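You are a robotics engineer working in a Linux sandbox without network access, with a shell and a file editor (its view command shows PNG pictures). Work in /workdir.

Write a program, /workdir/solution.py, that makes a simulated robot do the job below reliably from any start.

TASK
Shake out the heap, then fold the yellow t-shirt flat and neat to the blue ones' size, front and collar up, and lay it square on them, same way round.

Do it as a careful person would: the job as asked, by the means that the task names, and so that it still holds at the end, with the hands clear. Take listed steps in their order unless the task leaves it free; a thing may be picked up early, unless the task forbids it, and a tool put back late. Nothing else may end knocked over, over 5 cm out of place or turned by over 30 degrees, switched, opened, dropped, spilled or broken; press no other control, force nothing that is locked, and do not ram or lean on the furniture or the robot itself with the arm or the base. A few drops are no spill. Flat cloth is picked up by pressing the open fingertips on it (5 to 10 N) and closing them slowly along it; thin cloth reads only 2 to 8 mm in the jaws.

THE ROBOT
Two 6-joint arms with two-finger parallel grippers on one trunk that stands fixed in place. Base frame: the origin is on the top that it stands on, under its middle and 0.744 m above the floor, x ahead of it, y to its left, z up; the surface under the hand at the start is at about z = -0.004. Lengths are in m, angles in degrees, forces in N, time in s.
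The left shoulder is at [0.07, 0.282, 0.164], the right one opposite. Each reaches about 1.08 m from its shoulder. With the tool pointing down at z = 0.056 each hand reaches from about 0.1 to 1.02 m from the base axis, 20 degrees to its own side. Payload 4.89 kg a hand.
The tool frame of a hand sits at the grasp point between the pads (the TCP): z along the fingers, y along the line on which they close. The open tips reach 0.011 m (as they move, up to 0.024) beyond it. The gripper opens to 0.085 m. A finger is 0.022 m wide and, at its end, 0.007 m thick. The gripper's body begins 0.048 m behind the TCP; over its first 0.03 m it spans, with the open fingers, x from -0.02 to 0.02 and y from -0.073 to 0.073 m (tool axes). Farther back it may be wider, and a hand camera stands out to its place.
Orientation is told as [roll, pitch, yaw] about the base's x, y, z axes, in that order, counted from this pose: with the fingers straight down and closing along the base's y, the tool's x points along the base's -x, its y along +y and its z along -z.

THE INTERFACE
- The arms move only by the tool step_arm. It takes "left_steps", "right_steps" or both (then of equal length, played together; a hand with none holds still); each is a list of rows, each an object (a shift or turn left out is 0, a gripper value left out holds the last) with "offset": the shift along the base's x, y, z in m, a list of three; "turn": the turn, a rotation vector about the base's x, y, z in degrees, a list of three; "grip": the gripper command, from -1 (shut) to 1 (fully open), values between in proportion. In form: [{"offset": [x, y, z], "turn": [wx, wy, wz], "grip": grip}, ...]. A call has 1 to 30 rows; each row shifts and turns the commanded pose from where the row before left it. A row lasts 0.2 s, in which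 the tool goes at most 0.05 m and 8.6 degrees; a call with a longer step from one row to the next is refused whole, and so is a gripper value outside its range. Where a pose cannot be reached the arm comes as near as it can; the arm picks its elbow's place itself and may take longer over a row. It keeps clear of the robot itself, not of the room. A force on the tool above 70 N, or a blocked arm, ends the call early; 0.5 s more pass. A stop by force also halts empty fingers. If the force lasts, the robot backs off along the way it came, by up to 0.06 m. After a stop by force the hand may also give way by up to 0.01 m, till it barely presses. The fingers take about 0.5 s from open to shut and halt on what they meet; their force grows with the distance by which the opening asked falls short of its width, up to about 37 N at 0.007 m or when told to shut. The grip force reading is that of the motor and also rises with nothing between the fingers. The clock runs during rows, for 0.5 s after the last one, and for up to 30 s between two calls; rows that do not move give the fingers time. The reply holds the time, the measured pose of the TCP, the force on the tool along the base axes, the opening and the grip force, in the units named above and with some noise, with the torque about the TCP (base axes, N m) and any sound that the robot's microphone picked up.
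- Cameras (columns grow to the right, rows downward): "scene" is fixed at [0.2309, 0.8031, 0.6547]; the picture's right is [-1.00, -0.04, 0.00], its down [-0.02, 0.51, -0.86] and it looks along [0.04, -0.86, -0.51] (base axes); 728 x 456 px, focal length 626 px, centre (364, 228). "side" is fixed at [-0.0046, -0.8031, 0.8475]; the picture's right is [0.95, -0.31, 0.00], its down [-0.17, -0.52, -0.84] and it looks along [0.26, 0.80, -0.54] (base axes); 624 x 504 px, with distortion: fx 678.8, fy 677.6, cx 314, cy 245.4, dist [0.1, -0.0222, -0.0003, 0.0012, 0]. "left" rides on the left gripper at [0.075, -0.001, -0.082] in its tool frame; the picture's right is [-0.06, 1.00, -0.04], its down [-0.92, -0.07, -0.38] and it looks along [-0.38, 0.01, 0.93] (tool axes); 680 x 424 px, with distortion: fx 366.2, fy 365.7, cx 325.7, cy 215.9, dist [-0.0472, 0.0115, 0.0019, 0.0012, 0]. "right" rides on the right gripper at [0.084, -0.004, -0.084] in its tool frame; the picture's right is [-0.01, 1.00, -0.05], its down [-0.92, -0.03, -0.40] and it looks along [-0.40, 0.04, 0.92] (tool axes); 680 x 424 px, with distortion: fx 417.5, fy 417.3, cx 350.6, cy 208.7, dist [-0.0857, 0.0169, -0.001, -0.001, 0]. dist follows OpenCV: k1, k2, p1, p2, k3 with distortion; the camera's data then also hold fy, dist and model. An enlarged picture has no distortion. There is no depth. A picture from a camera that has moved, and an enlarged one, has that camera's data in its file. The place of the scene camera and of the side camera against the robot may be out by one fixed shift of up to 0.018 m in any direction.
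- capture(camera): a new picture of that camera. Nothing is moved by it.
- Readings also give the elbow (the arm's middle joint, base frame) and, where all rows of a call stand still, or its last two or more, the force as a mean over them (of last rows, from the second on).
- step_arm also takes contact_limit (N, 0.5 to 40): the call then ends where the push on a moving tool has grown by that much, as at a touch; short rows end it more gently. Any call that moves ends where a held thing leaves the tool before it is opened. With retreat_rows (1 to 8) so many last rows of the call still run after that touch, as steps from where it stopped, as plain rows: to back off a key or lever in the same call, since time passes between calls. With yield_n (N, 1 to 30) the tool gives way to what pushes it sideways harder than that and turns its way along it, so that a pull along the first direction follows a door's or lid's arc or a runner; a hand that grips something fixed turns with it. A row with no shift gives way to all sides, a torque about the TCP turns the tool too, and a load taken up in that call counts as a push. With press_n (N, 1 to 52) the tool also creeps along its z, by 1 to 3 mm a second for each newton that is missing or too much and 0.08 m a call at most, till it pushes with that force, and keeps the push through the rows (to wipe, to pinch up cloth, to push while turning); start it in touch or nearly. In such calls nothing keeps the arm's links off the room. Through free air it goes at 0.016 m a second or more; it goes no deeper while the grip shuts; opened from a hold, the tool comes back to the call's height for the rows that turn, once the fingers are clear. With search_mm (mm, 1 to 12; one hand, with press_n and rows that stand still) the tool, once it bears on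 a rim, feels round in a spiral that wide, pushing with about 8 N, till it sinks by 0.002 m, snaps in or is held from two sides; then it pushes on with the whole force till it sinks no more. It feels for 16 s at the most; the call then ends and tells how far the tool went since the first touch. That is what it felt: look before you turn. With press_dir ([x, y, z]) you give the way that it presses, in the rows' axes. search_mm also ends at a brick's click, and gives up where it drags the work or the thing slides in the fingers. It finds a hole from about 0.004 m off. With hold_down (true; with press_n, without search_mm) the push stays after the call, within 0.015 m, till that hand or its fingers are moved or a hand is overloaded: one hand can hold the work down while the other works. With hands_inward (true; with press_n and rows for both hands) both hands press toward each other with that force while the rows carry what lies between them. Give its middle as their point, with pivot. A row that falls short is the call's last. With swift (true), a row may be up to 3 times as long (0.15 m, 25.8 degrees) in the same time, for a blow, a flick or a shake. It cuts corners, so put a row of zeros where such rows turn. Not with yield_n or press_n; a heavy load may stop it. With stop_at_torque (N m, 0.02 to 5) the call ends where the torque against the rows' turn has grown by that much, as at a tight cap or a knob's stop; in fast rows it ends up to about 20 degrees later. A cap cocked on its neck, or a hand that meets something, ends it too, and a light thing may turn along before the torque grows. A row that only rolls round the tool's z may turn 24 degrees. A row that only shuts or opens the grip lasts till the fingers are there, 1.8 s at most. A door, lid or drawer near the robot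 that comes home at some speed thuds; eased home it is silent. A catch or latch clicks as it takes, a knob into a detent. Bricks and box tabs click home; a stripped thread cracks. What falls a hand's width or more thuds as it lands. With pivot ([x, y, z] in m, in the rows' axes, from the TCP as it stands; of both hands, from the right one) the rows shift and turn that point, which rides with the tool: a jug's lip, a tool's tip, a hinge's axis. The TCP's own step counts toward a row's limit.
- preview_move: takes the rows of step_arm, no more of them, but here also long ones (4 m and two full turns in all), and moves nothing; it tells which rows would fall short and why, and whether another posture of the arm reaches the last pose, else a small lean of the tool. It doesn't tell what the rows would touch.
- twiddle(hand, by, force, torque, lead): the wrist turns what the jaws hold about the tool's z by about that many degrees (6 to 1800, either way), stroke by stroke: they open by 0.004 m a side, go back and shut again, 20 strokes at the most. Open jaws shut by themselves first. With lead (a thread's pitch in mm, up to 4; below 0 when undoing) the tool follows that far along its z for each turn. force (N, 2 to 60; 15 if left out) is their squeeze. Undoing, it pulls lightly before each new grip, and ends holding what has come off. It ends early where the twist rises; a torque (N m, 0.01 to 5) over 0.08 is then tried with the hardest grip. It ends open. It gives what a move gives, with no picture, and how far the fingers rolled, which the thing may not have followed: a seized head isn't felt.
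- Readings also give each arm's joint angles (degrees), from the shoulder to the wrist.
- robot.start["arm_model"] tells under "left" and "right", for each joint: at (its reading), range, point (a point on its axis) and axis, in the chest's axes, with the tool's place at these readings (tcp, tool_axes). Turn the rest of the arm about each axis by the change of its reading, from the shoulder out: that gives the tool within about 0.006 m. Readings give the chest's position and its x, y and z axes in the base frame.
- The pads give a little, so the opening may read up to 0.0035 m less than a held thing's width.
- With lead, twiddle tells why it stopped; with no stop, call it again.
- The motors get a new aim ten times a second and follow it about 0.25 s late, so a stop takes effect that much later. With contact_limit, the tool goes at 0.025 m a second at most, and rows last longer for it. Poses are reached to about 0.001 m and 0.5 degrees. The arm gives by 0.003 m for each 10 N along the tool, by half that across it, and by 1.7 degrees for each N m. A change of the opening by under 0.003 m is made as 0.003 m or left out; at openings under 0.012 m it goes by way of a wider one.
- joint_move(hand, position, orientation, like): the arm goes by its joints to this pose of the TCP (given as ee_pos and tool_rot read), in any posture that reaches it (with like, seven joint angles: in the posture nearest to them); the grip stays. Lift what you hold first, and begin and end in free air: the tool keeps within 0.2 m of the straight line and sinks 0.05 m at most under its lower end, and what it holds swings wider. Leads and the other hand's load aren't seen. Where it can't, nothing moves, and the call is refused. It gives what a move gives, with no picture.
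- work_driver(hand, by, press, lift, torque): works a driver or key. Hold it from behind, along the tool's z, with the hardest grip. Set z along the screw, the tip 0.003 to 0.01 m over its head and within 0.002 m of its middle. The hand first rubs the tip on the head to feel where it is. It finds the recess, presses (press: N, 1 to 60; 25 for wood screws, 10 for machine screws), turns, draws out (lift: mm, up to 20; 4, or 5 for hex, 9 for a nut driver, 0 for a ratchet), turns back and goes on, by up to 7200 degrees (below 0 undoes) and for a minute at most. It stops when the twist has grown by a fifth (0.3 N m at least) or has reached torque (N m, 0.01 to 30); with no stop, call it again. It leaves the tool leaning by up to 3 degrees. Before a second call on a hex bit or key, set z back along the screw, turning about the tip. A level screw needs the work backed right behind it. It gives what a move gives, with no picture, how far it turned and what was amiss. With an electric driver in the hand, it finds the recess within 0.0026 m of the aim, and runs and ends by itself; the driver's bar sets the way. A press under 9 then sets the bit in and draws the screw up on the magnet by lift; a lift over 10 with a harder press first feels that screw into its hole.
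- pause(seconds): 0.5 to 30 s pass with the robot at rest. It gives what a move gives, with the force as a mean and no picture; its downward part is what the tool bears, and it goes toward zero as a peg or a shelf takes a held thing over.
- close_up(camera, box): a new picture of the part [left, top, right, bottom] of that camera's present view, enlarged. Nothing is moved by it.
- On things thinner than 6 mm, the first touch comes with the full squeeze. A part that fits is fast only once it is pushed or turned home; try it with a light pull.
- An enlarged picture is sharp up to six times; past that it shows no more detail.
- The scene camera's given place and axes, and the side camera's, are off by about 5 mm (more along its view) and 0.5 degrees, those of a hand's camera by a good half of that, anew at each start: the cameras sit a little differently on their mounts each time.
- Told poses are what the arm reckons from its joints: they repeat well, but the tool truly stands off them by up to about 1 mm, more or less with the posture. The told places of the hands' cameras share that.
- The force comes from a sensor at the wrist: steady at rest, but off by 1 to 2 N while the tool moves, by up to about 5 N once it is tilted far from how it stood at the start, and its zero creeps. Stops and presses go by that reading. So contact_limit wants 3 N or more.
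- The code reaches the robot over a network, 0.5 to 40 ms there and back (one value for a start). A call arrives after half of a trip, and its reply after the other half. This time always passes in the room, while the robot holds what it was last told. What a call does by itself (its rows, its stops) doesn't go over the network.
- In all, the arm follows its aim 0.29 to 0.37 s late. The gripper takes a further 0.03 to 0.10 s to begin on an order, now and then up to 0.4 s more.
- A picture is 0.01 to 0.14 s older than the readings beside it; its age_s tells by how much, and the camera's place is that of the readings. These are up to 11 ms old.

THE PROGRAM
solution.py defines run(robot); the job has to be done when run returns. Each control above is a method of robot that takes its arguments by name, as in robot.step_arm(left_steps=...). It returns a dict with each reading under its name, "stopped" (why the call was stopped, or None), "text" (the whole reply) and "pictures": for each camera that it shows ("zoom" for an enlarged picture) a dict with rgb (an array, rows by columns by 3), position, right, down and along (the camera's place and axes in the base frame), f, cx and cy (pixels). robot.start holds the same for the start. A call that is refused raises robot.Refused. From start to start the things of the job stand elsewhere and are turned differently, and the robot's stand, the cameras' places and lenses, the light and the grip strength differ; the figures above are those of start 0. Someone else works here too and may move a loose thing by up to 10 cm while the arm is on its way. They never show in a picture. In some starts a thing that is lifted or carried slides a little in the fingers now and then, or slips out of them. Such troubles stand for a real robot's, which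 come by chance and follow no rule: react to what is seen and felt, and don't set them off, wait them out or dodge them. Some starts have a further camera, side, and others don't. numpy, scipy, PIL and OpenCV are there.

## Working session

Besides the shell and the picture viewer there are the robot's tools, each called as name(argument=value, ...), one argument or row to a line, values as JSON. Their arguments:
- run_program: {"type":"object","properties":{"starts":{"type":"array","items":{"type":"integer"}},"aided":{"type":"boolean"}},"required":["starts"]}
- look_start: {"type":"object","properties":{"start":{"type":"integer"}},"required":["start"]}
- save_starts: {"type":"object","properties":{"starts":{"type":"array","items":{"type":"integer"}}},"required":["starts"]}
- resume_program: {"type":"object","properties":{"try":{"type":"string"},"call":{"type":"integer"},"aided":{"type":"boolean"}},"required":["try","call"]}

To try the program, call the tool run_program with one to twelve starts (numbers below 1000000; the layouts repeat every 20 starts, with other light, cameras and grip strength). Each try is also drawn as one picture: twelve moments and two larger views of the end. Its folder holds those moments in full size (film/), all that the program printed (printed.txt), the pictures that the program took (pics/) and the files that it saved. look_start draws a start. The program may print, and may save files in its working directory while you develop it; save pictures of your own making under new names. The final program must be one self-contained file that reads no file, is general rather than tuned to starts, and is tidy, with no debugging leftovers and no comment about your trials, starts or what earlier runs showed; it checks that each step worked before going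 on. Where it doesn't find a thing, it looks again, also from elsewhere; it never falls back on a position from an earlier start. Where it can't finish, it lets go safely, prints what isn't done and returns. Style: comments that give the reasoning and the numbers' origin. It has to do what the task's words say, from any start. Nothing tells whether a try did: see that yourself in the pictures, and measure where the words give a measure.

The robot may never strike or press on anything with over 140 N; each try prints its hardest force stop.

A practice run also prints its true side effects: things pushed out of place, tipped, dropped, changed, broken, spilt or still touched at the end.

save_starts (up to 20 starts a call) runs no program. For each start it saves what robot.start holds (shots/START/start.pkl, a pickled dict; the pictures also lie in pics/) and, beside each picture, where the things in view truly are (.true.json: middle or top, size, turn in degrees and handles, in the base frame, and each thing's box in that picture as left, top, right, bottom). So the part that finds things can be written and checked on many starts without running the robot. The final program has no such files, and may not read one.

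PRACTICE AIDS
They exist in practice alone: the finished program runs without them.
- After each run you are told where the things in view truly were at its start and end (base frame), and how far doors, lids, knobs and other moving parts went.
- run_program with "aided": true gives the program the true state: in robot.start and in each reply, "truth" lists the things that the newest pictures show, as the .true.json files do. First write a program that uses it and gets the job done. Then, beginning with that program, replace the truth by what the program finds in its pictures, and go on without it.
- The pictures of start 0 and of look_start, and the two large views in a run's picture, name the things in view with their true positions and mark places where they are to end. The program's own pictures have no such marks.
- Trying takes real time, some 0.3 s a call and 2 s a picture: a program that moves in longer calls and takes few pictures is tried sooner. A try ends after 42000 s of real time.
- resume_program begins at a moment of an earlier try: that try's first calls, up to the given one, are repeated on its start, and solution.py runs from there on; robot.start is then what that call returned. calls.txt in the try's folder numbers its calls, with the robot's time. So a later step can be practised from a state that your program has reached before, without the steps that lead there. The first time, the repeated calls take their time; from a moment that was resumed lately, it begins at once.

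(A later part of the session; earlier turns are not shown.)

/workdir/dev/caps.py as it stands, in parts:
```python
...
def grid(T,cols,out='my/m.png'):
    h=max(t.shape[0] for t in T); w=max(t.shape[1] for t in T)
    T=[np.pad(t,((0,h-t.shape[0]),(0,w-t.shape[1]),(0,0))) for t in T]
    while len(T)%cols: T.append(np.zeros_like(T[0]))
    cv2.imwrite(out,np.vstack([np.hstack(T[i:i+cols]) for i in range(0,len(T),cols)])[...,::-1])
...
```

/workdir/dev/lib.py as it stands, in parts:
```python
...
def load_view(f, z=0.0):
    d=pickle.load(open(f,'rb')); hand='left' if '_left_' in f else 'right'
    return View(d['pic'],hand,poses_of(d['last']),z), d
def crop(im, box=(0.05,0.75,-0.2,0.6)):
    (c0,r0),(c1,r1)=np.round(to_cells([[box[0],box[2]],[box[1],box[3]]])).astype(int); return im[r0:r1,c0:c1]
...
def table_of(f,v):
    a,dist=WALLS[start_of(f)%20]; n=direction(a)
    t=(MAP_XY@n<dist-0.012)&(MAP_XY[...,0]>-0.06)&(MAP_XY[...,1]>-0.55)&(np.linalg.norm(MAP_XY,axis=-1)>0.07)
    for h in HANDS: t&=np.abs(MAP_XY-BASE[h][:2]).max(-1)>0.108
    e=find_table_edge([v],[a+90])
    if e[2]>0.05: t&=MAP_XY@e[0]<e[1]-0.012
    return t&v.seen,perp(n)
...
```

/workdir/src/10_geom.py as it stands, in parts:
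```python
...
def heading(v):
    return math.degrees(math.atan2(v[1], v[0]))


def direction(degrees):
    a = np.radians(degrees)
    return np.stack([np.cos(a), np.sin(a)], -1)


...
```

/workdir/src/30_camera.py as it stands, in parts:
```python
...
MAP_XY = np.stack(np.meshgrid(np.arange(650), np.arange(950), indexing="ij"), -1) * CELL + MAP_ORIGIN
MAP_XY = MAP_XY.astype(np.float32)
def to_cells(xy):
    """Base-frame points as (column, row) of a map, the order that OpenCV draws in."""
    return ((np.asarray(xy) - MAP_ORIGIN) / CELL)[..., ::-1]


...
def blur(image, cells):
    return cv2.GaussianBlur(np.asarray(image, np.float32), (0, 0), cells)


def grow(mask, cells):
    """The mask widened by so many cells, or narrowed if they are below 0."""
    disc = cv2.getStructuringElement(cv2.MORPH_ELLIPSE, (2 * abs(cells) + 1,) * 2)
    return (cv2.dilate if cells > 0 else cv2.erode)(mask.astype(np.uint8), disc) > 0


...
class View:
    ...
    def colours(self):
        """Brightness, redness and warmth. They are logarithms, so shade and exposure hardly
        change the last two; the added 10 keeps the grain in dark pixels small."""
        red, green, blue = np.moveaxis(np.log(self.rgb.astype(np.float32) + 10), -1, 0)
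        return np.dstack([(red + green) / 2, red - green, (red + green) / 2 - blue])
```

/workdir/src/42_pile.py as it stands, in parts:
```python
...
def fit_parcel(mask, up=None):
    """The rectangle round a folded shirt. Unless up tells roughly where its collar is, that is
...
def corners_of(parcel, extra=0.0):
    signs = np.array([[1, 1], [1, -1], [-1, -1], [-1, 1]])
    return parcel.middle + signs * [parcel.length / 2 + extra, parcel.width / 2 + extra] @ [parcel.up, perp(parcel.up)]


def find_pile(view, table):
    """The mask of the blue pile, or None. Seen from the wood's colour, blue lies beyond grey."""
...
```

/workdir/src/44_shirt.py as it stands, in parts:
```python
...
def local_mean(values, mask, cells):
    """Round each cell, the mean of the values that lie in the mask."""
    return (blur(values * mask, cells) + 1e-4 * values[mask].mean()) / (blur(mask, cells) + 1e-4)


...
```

View /workdir/my/m.png

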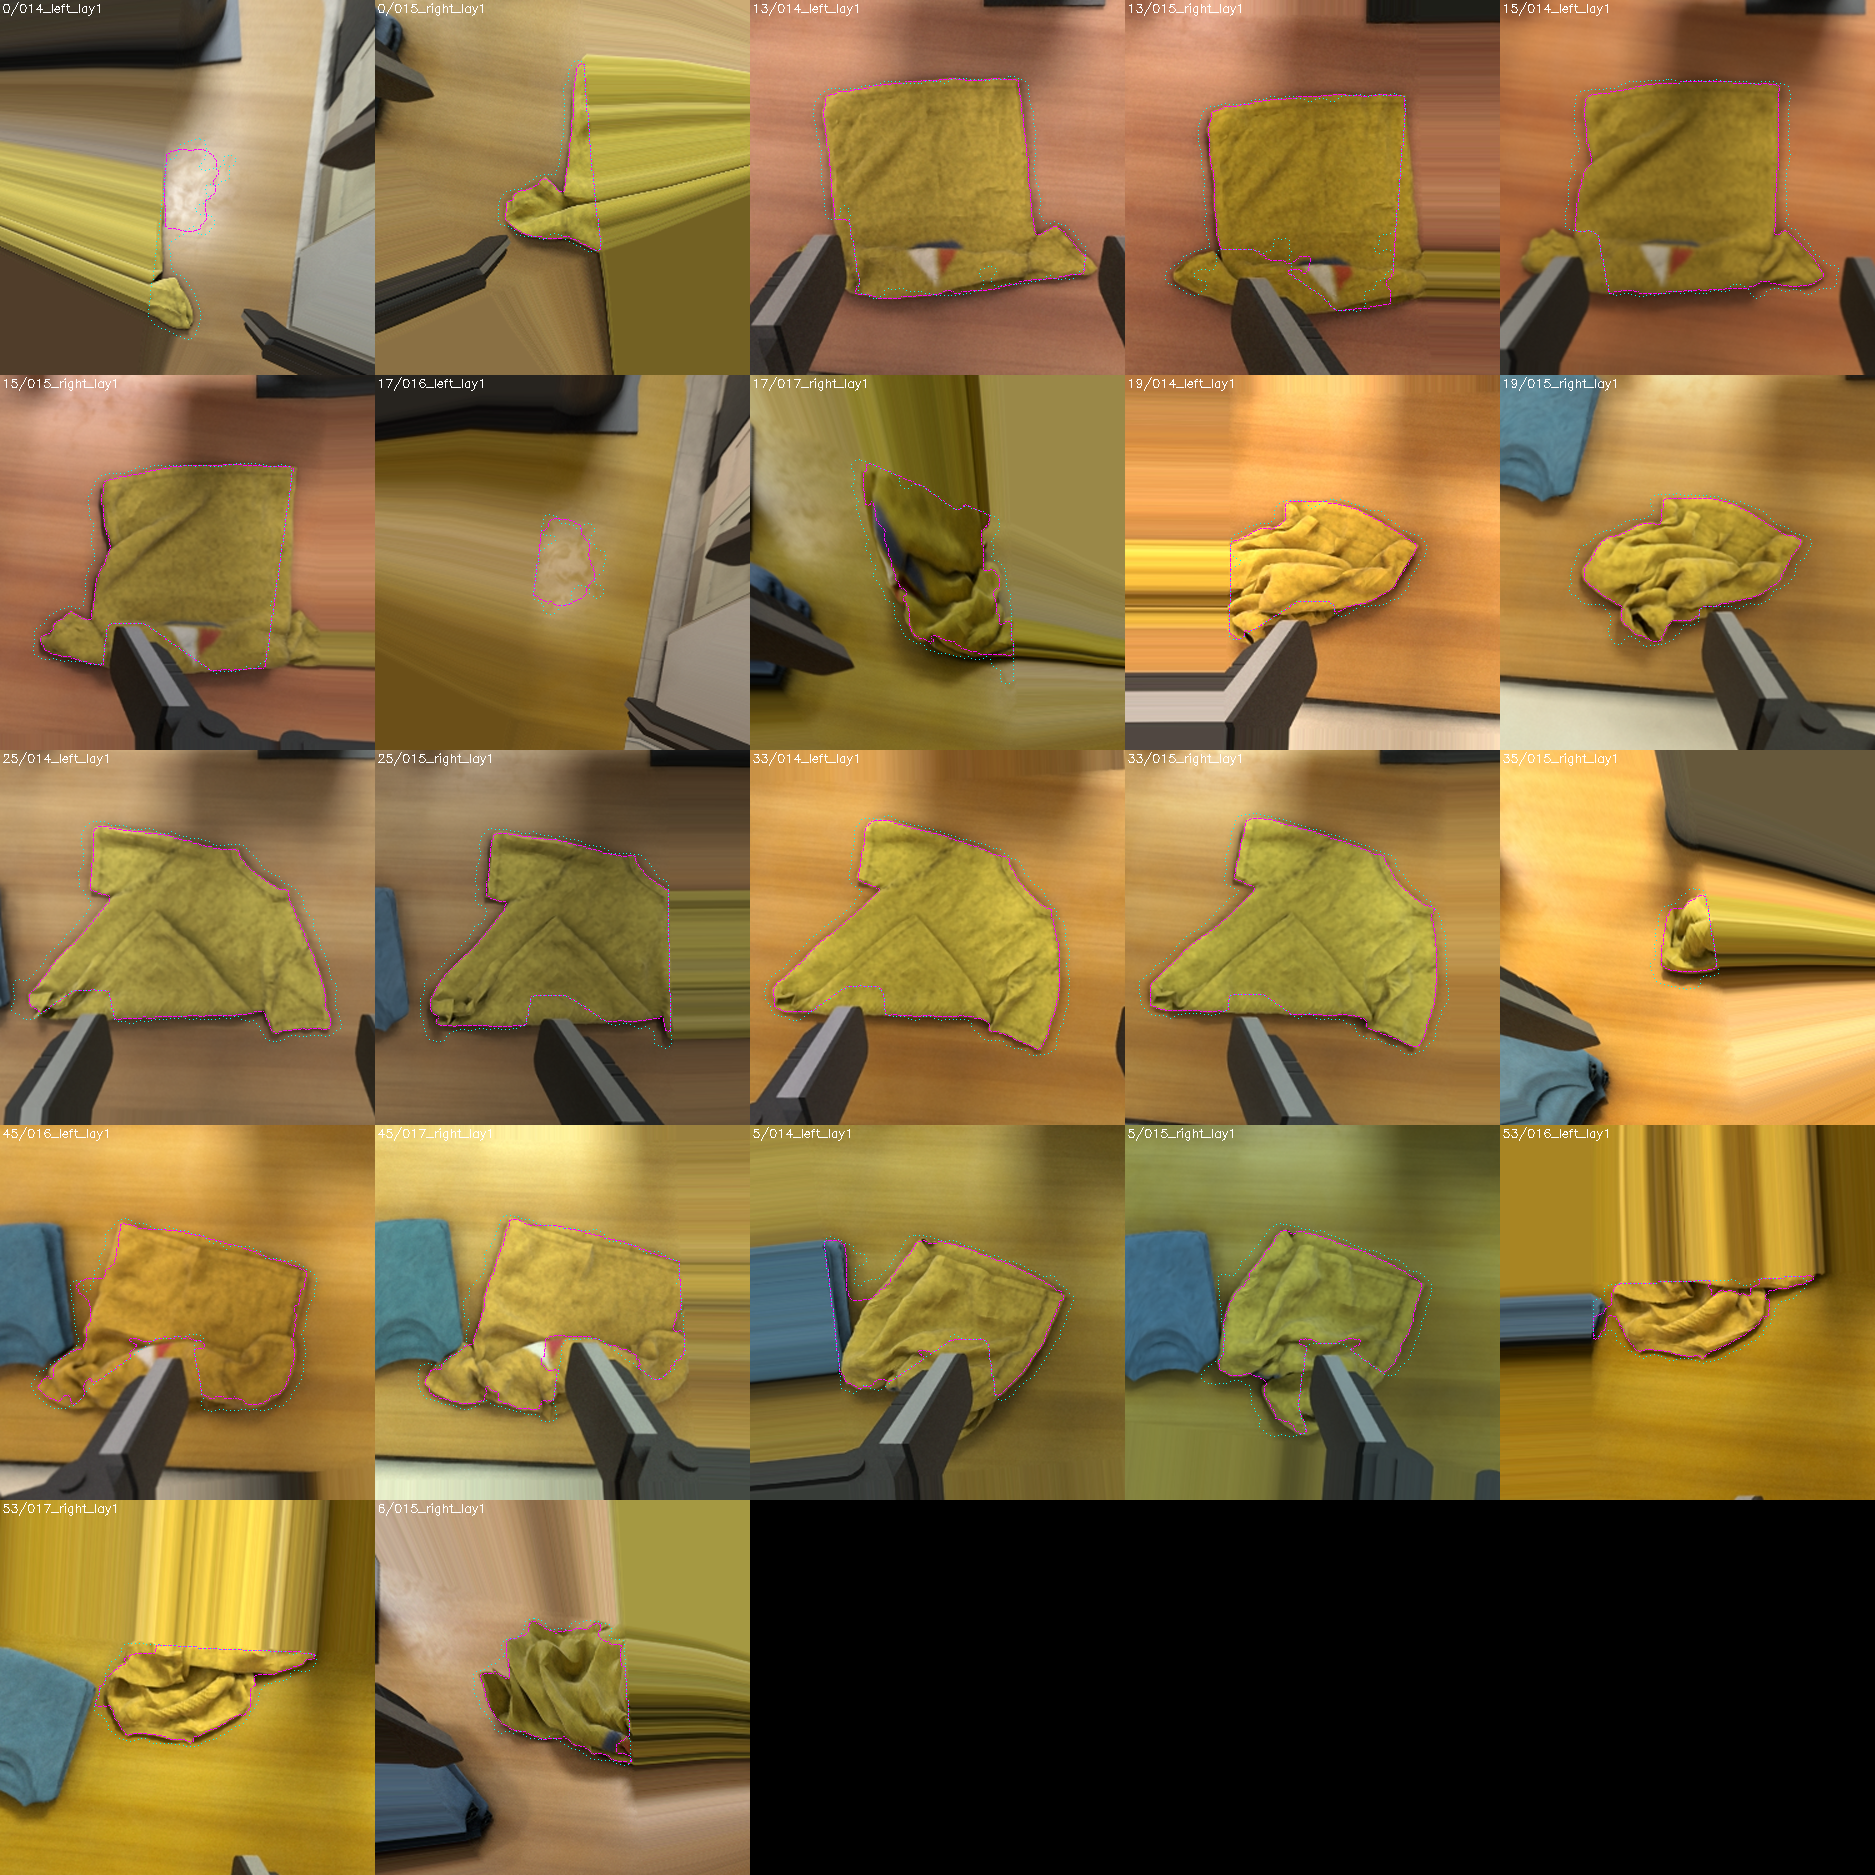

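```bash
cd /workdir && cat dev/e4.py; cat runs/006_start4/log.txt | cut -c1-220; python3 - <<'EOF'
import json,glob
f=sorted(glob.glob('shots/4/pics/*.true.json'))
print(f); print(open(f[-1]).read()[:1800])
EOF
```

```text
def run(robot):
    robot = Proxy(robot); arms = Arms(robot)
    vs = [View(robot.start['pictures'][h], h, by_hand(arms.stance), 0.0) for h in HANDS]
    n, d, _ = find_table_edge(vs, np.arange(-50, 50, 0.5)); room = Room(n, d)
    def travel(goal, floor=0.2):
        route = find_route(room, arms.stance, goal, floor); robot.log('route', len(route))
        arms.play(blend(np.repeat(route, 2, 0)[1:-1], TRAVEL_ROW), swift=True)
    def look(targets):
        opts = []
        for h, t in zip(HANDS, targets):
            t = np.array(t); c = []
            for z in (0.7, 0.62, 0.54):
                for dx, dy in itertools.product((-0.2, -0.1, 0, 0.1, 0.2), repeat=2):
                    eye = np.array([t[0] + dx, t[1] + dy, z])
                    c.append((math.hypot(dx, dy) + 0.7 - z, arms.look_pose(h, eye, t, heading(n))))
            c.sort(key=lambda a: a[0]); P = np.array([a[1] for a in c])
            opts.append(P[room.arm_clearance(h, P)[1] > 0.015][0])
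        travel(np.array(opts)); robot.snap('survey', 'left', 'right')
    def onwall(y, back): return [(d - back - n[1] * y) / n[0], y]
    look([onwall(0.3, 0.27), onwall(-0.3, 0.3)])
    look([[0.12, 0.2], [0.15, -0.2]])
    look([onwall(0.45, 0.27), onwall(0.0, 0.3)])
    rng = np.random.default_rng(start_no()); out = []
    for home in ([[0.35, 0.2, 0.15, 0, 0, 0], [0.38, -0.1, 0.15, 0, 0, 0]], [[0.33, 0.2, 0.4, 0, 0, 0], [0.38, -0.1, 0.4, 0, 0, 0]]):
        travel(np.array(home, float))
        k = 0; t0 = time.time()
        while k < 60 and time.time() - t0 < 60:
            g = arms.stance + rng.normal(size=(2, 6)) * [0.15, 0.2, 0.12, 70, 15, 15]
            if k % 2: i = rng.integers(2); g[i] = arms.stance[i]
            if g[:, 2].min() < 0.02: continue
            path = blend([arms.stance, g], (0.02, 8))
            c = Room(n, 9).clearance(by_hand(path))
            if len(path) > 30 or not -0.05 < c.min() < 0.03: continue
            r = robot.preview_move(**arms.rows(path)); k += 1
            out.append((arms.stance.copy(), path, {a: b for a, b in r.items() if a != 'pictures'}))
    pickle.dump(out, open('prev.pkl', 'wb')); robot.log('done', len(out))
[    0    0.0 #0] route 2
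[    2    2.0 #1]   5r swift=True l:[0.3464,0.3113,0.589] F[-0.3,1.6,0.5] o85.1 r:[0.4271,-0.2999,0.5106] F[-0.5,-0.2,0.2] o85.1
[    2    2.0 #2]   cap left survey [[0.146, -0.041, 0.001], [0.172, -0.048, -0.006], [0.236, -0.117, -0.007], [0.152, 0.07, -0.006]] [0.222, -0.013, -0.006] 0.21 0.093
[    3    2.0 #3]   cap right survey [[0.146, -0.041, 0.001], [0.172, -0.048, -0.006], [0.236, -0.117, -0.007], [0.152, 0.07, -0.006]] [0.222, -0.013, -0.006] 0.21 0.093
[    3    2.0 #3] route 2
[    5    4.1 #4]   3r swift=True l:[0.1647,0.2116,0.5889] F[-0.8,1.8,0.5] o85.1 r:[0.189,-0.1996,0.5912] F[-0.4,0.1,0.1] o85.1
[    5    4.1 #5]   cap left survey [[0.146, -0.041, 0.001], [0.172, -0.048, -0.006], [0.236, -0.117, -0.007], [0.152, 0.07, -0.006]] [0.222, -0.013, -0.006] 0.21 0.093
[    6    4.1 #6]   cap right survey [[0.146, -0.041, 0.001], [0.172, -0.048, -0.006], [0.236, -0.117, -0.007], [0.152, 0.07, -0.006]] [0.222, -0.013, -0.006] 0.21 0.093
[    6    4.1 #6] route 2
[    8    6.3 #7]   3r swift=True l:[0.317,0.4604,0.5891] F[0.0,1.9,-0.2] o85.1 r:[0.2829,-0.087,0.5987] F[-0.2,0.3,-0.2] o85.1
[    8    6.3 #8]   cap left survey [[0.146, -0.041, 0.001], [0.172, -0.048, -0.006], [0.236, -0.117, -0.007], [0.152, 0.07, -0.006]] [0.222, -0.013, -0.006] 0.21 0.093
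[    9    6.3 #9]   cap right survey [[0.146, -0.041, 0.001], [0.172, -0.048, -0.006], [0.236, -0.117, -0.007], [0.152, 0.07, -0.006]] [0.222, -0.013, -0.006] 0.21 0.093
[    9    6.3 #9] route 3
[   11    9.4 #10]   7r swift=True l:[0.35,0.1998,0.1499] F[-0.1,0.6,-0.8] o85.1 r:[0.3795,-0.1002,0.1492] F[-0.1,-0.4,0.1] o85.1
[   19    9.4 #70] route 3
[   20   12.7 #71]   5r swift=True l:[0.3298,0.1995,0.4003] F[-0.1,0.2,-1.4] o85.1 r:[0.3793,-0.1006,0.3997] F[-0.1,-0.2,-0.4] o85.1
[   28   12.7 #131] done 120
['shots/4/pics/000_left.true.json', 'shots/4/pics/000_right.true.json', 'shots/4/pics/000_scene.true.json', 'shots/4/pics/000_side.true.json']
{"time_s": 0.0, "things": [{"name": "yellow t-shirt", "centre": [0.178, -0.03, 0.023], "corners": [[0.249, -0.135, -0.006], [0.272, 0.018, -0.007], [0.081, 0.048, 0.011], [0.09, -0.051, 0.066]], "top_z": 0.093, "own_corners": [[0.146, -0.041, 0.001], [0.172, -0.048, -0.006], [0.236, -0.117, -0.007], [0.152, 0.07, -0.006]], "lies_open": 0.21, "neck": [0.222, -0.013, -0.006], "box": [314, 281, 444, 428]}, {"name": "folded blue t-shirt", "centre": [0.289, -0.276, 0.022], "corners": [[0.194, -0.371, 0.024], [0.397, -0.347, 0.028], [0.355, -0.165, 0.029], [0.163, -0.236, 0.025]], "top_z": 0.033, "box": [207, 420, 405, 507]}, {"name": "folded blue t-shirt", "centre": [0.282, -0.272, 0.002], "corners": [[0.183, -0.363, 0.005], [0.386, -0.347, 0.009], [0.352, -0.165, 0.01], [0.158, -0.226, 0.005]], "top_z": 0.012}]}
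```

```bash
cd /workdir && python3 dev/maps.py 4 0.55 -0.3,0.85,-0.8,0.9 runs/006_start4/cap*t_survey.pkl runs/006_start1/cap*t_survey.pkl
```

```text
(no output)
```

View /workdir/my/m.png

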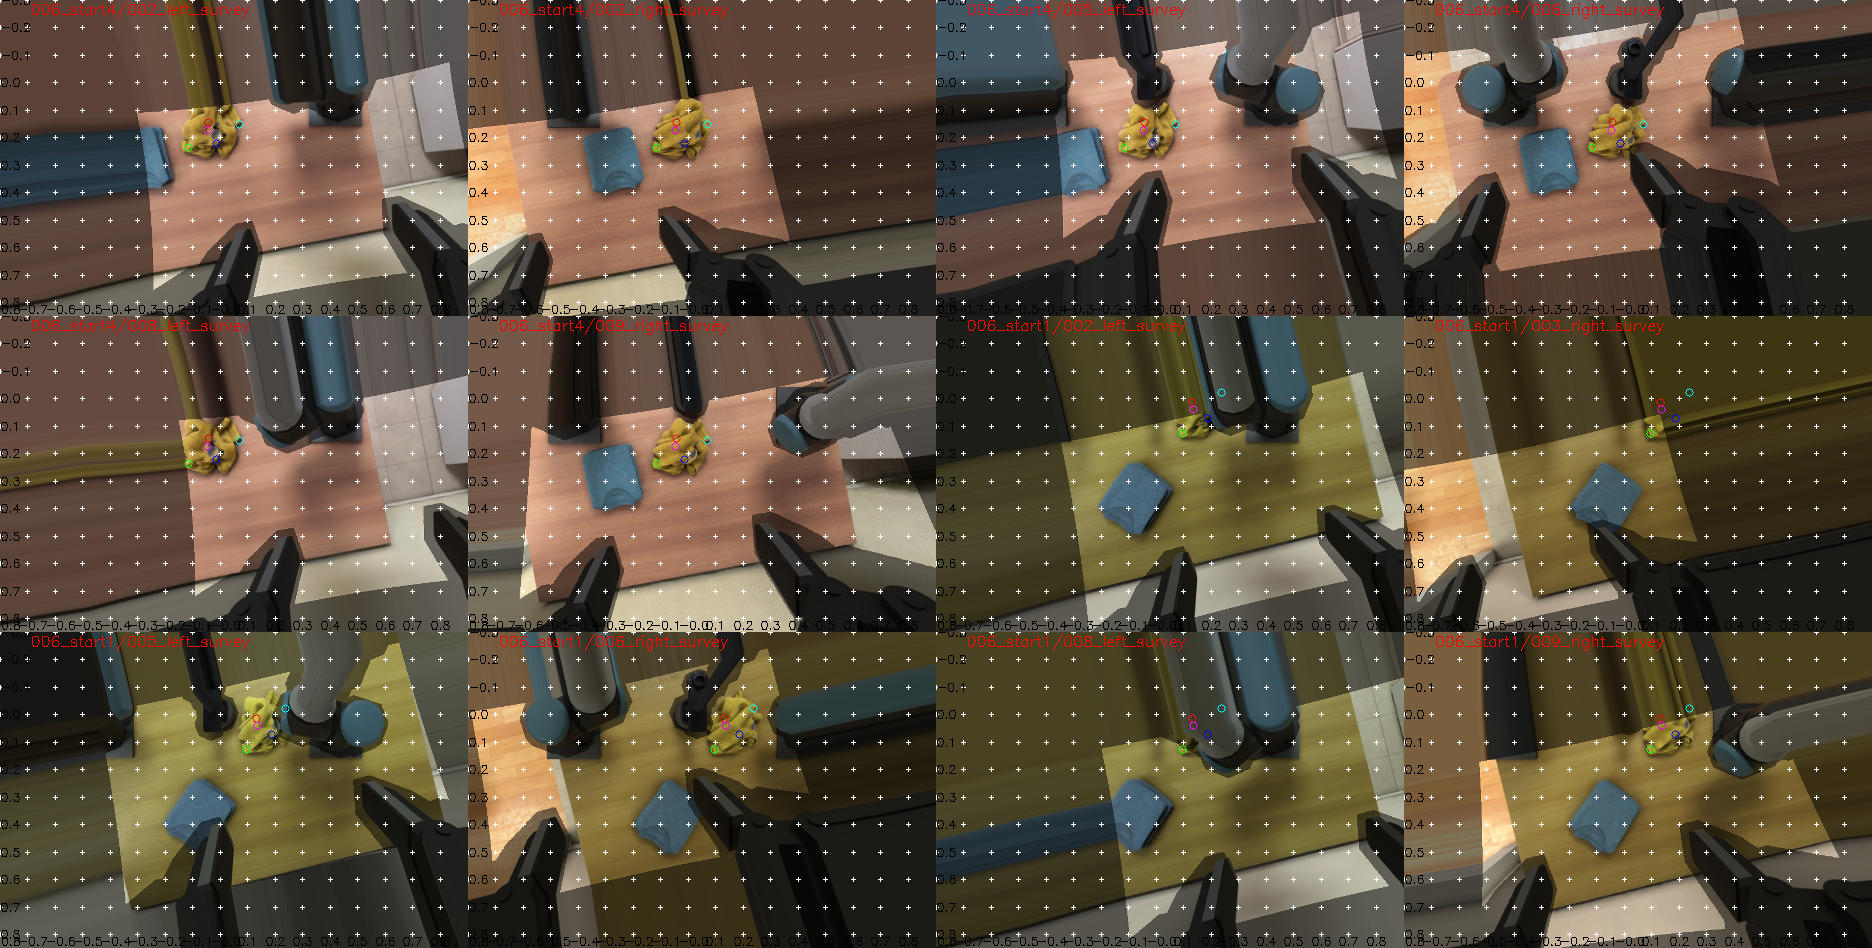

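```bash
cd /workdir && grep -n -i -A8 "def shake\|def stretch" dev/e3.py dev/base1.py | cut -c1-220; cat > dev/t13.py <<'EOF'
exec(open('/workdir/dev/lib.py').read())
T=[]
for f in sorted(glob.glob('runs/006*/*00[39]_right_survey.pkl')):
    v,d=load_view(f,0.035); t,g=table_of(f,v); p=find_pile(v,t)
    if p is None: print(f,None); continue
    P=fit_parcel(p); L=v.colours()[...,0]; dark=np.maximum(local_mean(L,grow(p,-4),3)-blur(L,0.8),0)
    sc=[]
    for k in range(4):
        up=direction(heading(P.up)+90*k); size=(P.length,P.width)[k%2]
        rel=MAP_XY-(P.middle+size/2*up); reg=(np.linalg.norm(rel,axis=-1)<0.06)&grow(p,-5)
        sc.append(np.sqrt((dark[reg]**2).mean())*100)
    print(f[5:30],'cut' if (grow(p,3)&~v.seen).any() else '   ',np.round(sc,2),P.middle,round(heading(P.up)),round(P.length,3),round(P.width,3))
    im=v.rgb.copy(); cv2.polylines(im,[to_cells(corners_of(P)).round().astype(np.int32)],True,(255,0,0)); cv2.line(im,*[tuple(to_cells(q).round().astype(int).tolist()) for q in (P.middle,P.middle+0.04*P.up)],(255,255,0))
    c=P.middle; T.append(cv2.resize(crop(im,(c[0]-.15,c[0]+.15,c[1]-.15,c[1]+.15)),None,fx=1.5,fy=1.5))
grid(T,8)
EOF
python3 dev/t13.py
```

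```text
dev/e3.py:15:    def stretch(w0, mid, z):
dev/e3.py-16-        for w in np.arange(w0, 0.62, 0.015):
dev/e3.py-17-            b.go({'left': (V(mid, z) + [0, w / 2, 0],), 'right': (V(mid, z) - [0, w / 2, 0],)}); b.brief(f'w {w:.3f}')
dev/e3.py-18-            if b.F('right')[1] - b.F('left')[1] > 5: return w
dev/e3.py-19-        return w
dev/e3.py-20-    def lay(w, y, L, x0, x1):
dev/e3.py-21-        sg = np.sign(x1 - x0); RL, RR = b.cmd['left'][1], b.cmd['right'][1]
dev/e3.py-22-        def W(x, z, tilt, **k): return {'left': ([x, y + w / 2, z], turn([0, sg, 0], tilt) @ RL), 'right': ([x, y - w / 2, z], turn([0, sg, 0], tilt) @ RR), **k}
dev/e3.py-23-        x = b.cmd['left'][0][0]; z = b.cmd['left'][0][2]
006_start1/cap_003_right_ cut [0.87 0.9  0.96 2.7 ] [ 0.37  -0.077] 54 0.176 0.209
006_start1/cap_009_right_     [2.28 0.88 0.88 0.92] [ 0.365 -0.07 ] -36 0.215 0.177
006_start10/cap_003_right     [2.96 1.14 1.25 1.24] [ 0.358 -0.429] -23 0.214 0.181
006_start10/cap_009_right cut [2.66 3.66 1.32 1.13] [ 0.355 -0.425] -23 0.219 0.185
006_start11/cap_003_right     [2.64 0.86 0.92 0.99] [ 0.538 -0.219] -16 0.211 0.174
006_start11/cap_009_right cut [0.88 0.88 3.03 1.55] [ 0.537 -0.211] 165 0.211 0.179
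006_start12/cap_003_right     [2.51 0.84 0.85 1.07] [ 0.439 -0.25 ] -23 0.211 0.176
006_start12/cap_009_right     [2.62 0.88 0.85 0.92] [ 0.435 -0.244] -23 0.216 0.177
006_start14/cap_003_right     [2.58 1.05 1.11 1.04] [ 0.323 -0.218] -87 0.208 0.176
006_start14/cap_009_right     [2.75 1.16 1.16 1.15] [ 0.322 -0.21 ] -88 0.214 0.176
006_start16/cap_003_right cut [2.52 0.97 0.83 0.89] [ 0.202 -0.207] -97 0.211 0.18
006_start16/cap_009_right     [2.24 1.14 0.97 0.82] [ 0.205 -0.201] -98 0.222 0.181
006_start2/cap_003_right_     [2.56 1.04 1.11 1.17] [ 0.467 -0.365] -33 0.213 0.178
006_start2/cap_009_right_ cut [ 2.93 11.3   1.17  0.99] [ 0.463 -0.356] -33 0.216 0.187
006_start3/cap_003_right_     [2.99 1.13 1.15 1.46] [ 0.405 -0.35 ] 4 0.209 0.177
006_start3/cap_009_right_     [2.78 3.22 1.44 1.36] [ 0.398 -0.347] 4 0.214 0.183
006_start4/cap_003_right_     [2.91 1.08 1.25 1.51] [ 0.289 -0.274] 12 0.206 0.173
006_start4/cap_009_right_     [3.09 1.08 1.22 1.31] [ 0.283 -0.267] 13 0.209 0.177
006_start7/cap_003_right_     [2.94 0.92 0.95 0.91] [ 0.367 -0.414] -10 0.211 0.18
006_start7/cap_009_right_ cut [2.76 2.82 0.99 0.84] [ 0.361 -0.41 ] -10 0.215 0.185
006_start8/cap_003_right_     [2.78 1.06 0.94 0.95] [ 0.44  -0.322] 56 0.21 0.175
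006_start8/cap_009_right_     [2.58 3.12 1.   0.92] [ 0.433 -0.318] 56 0.21 0.183
006_start9/cap_003_right_     [2.81 0.93 0.87 1.03] [ 0.399 -0.252] 14 0.214 0.178
006_start9/cap_009_right_     [2.81 0.95 0.95 0.89] [ 0.396 -0.251] 14 0.215 0.181
```

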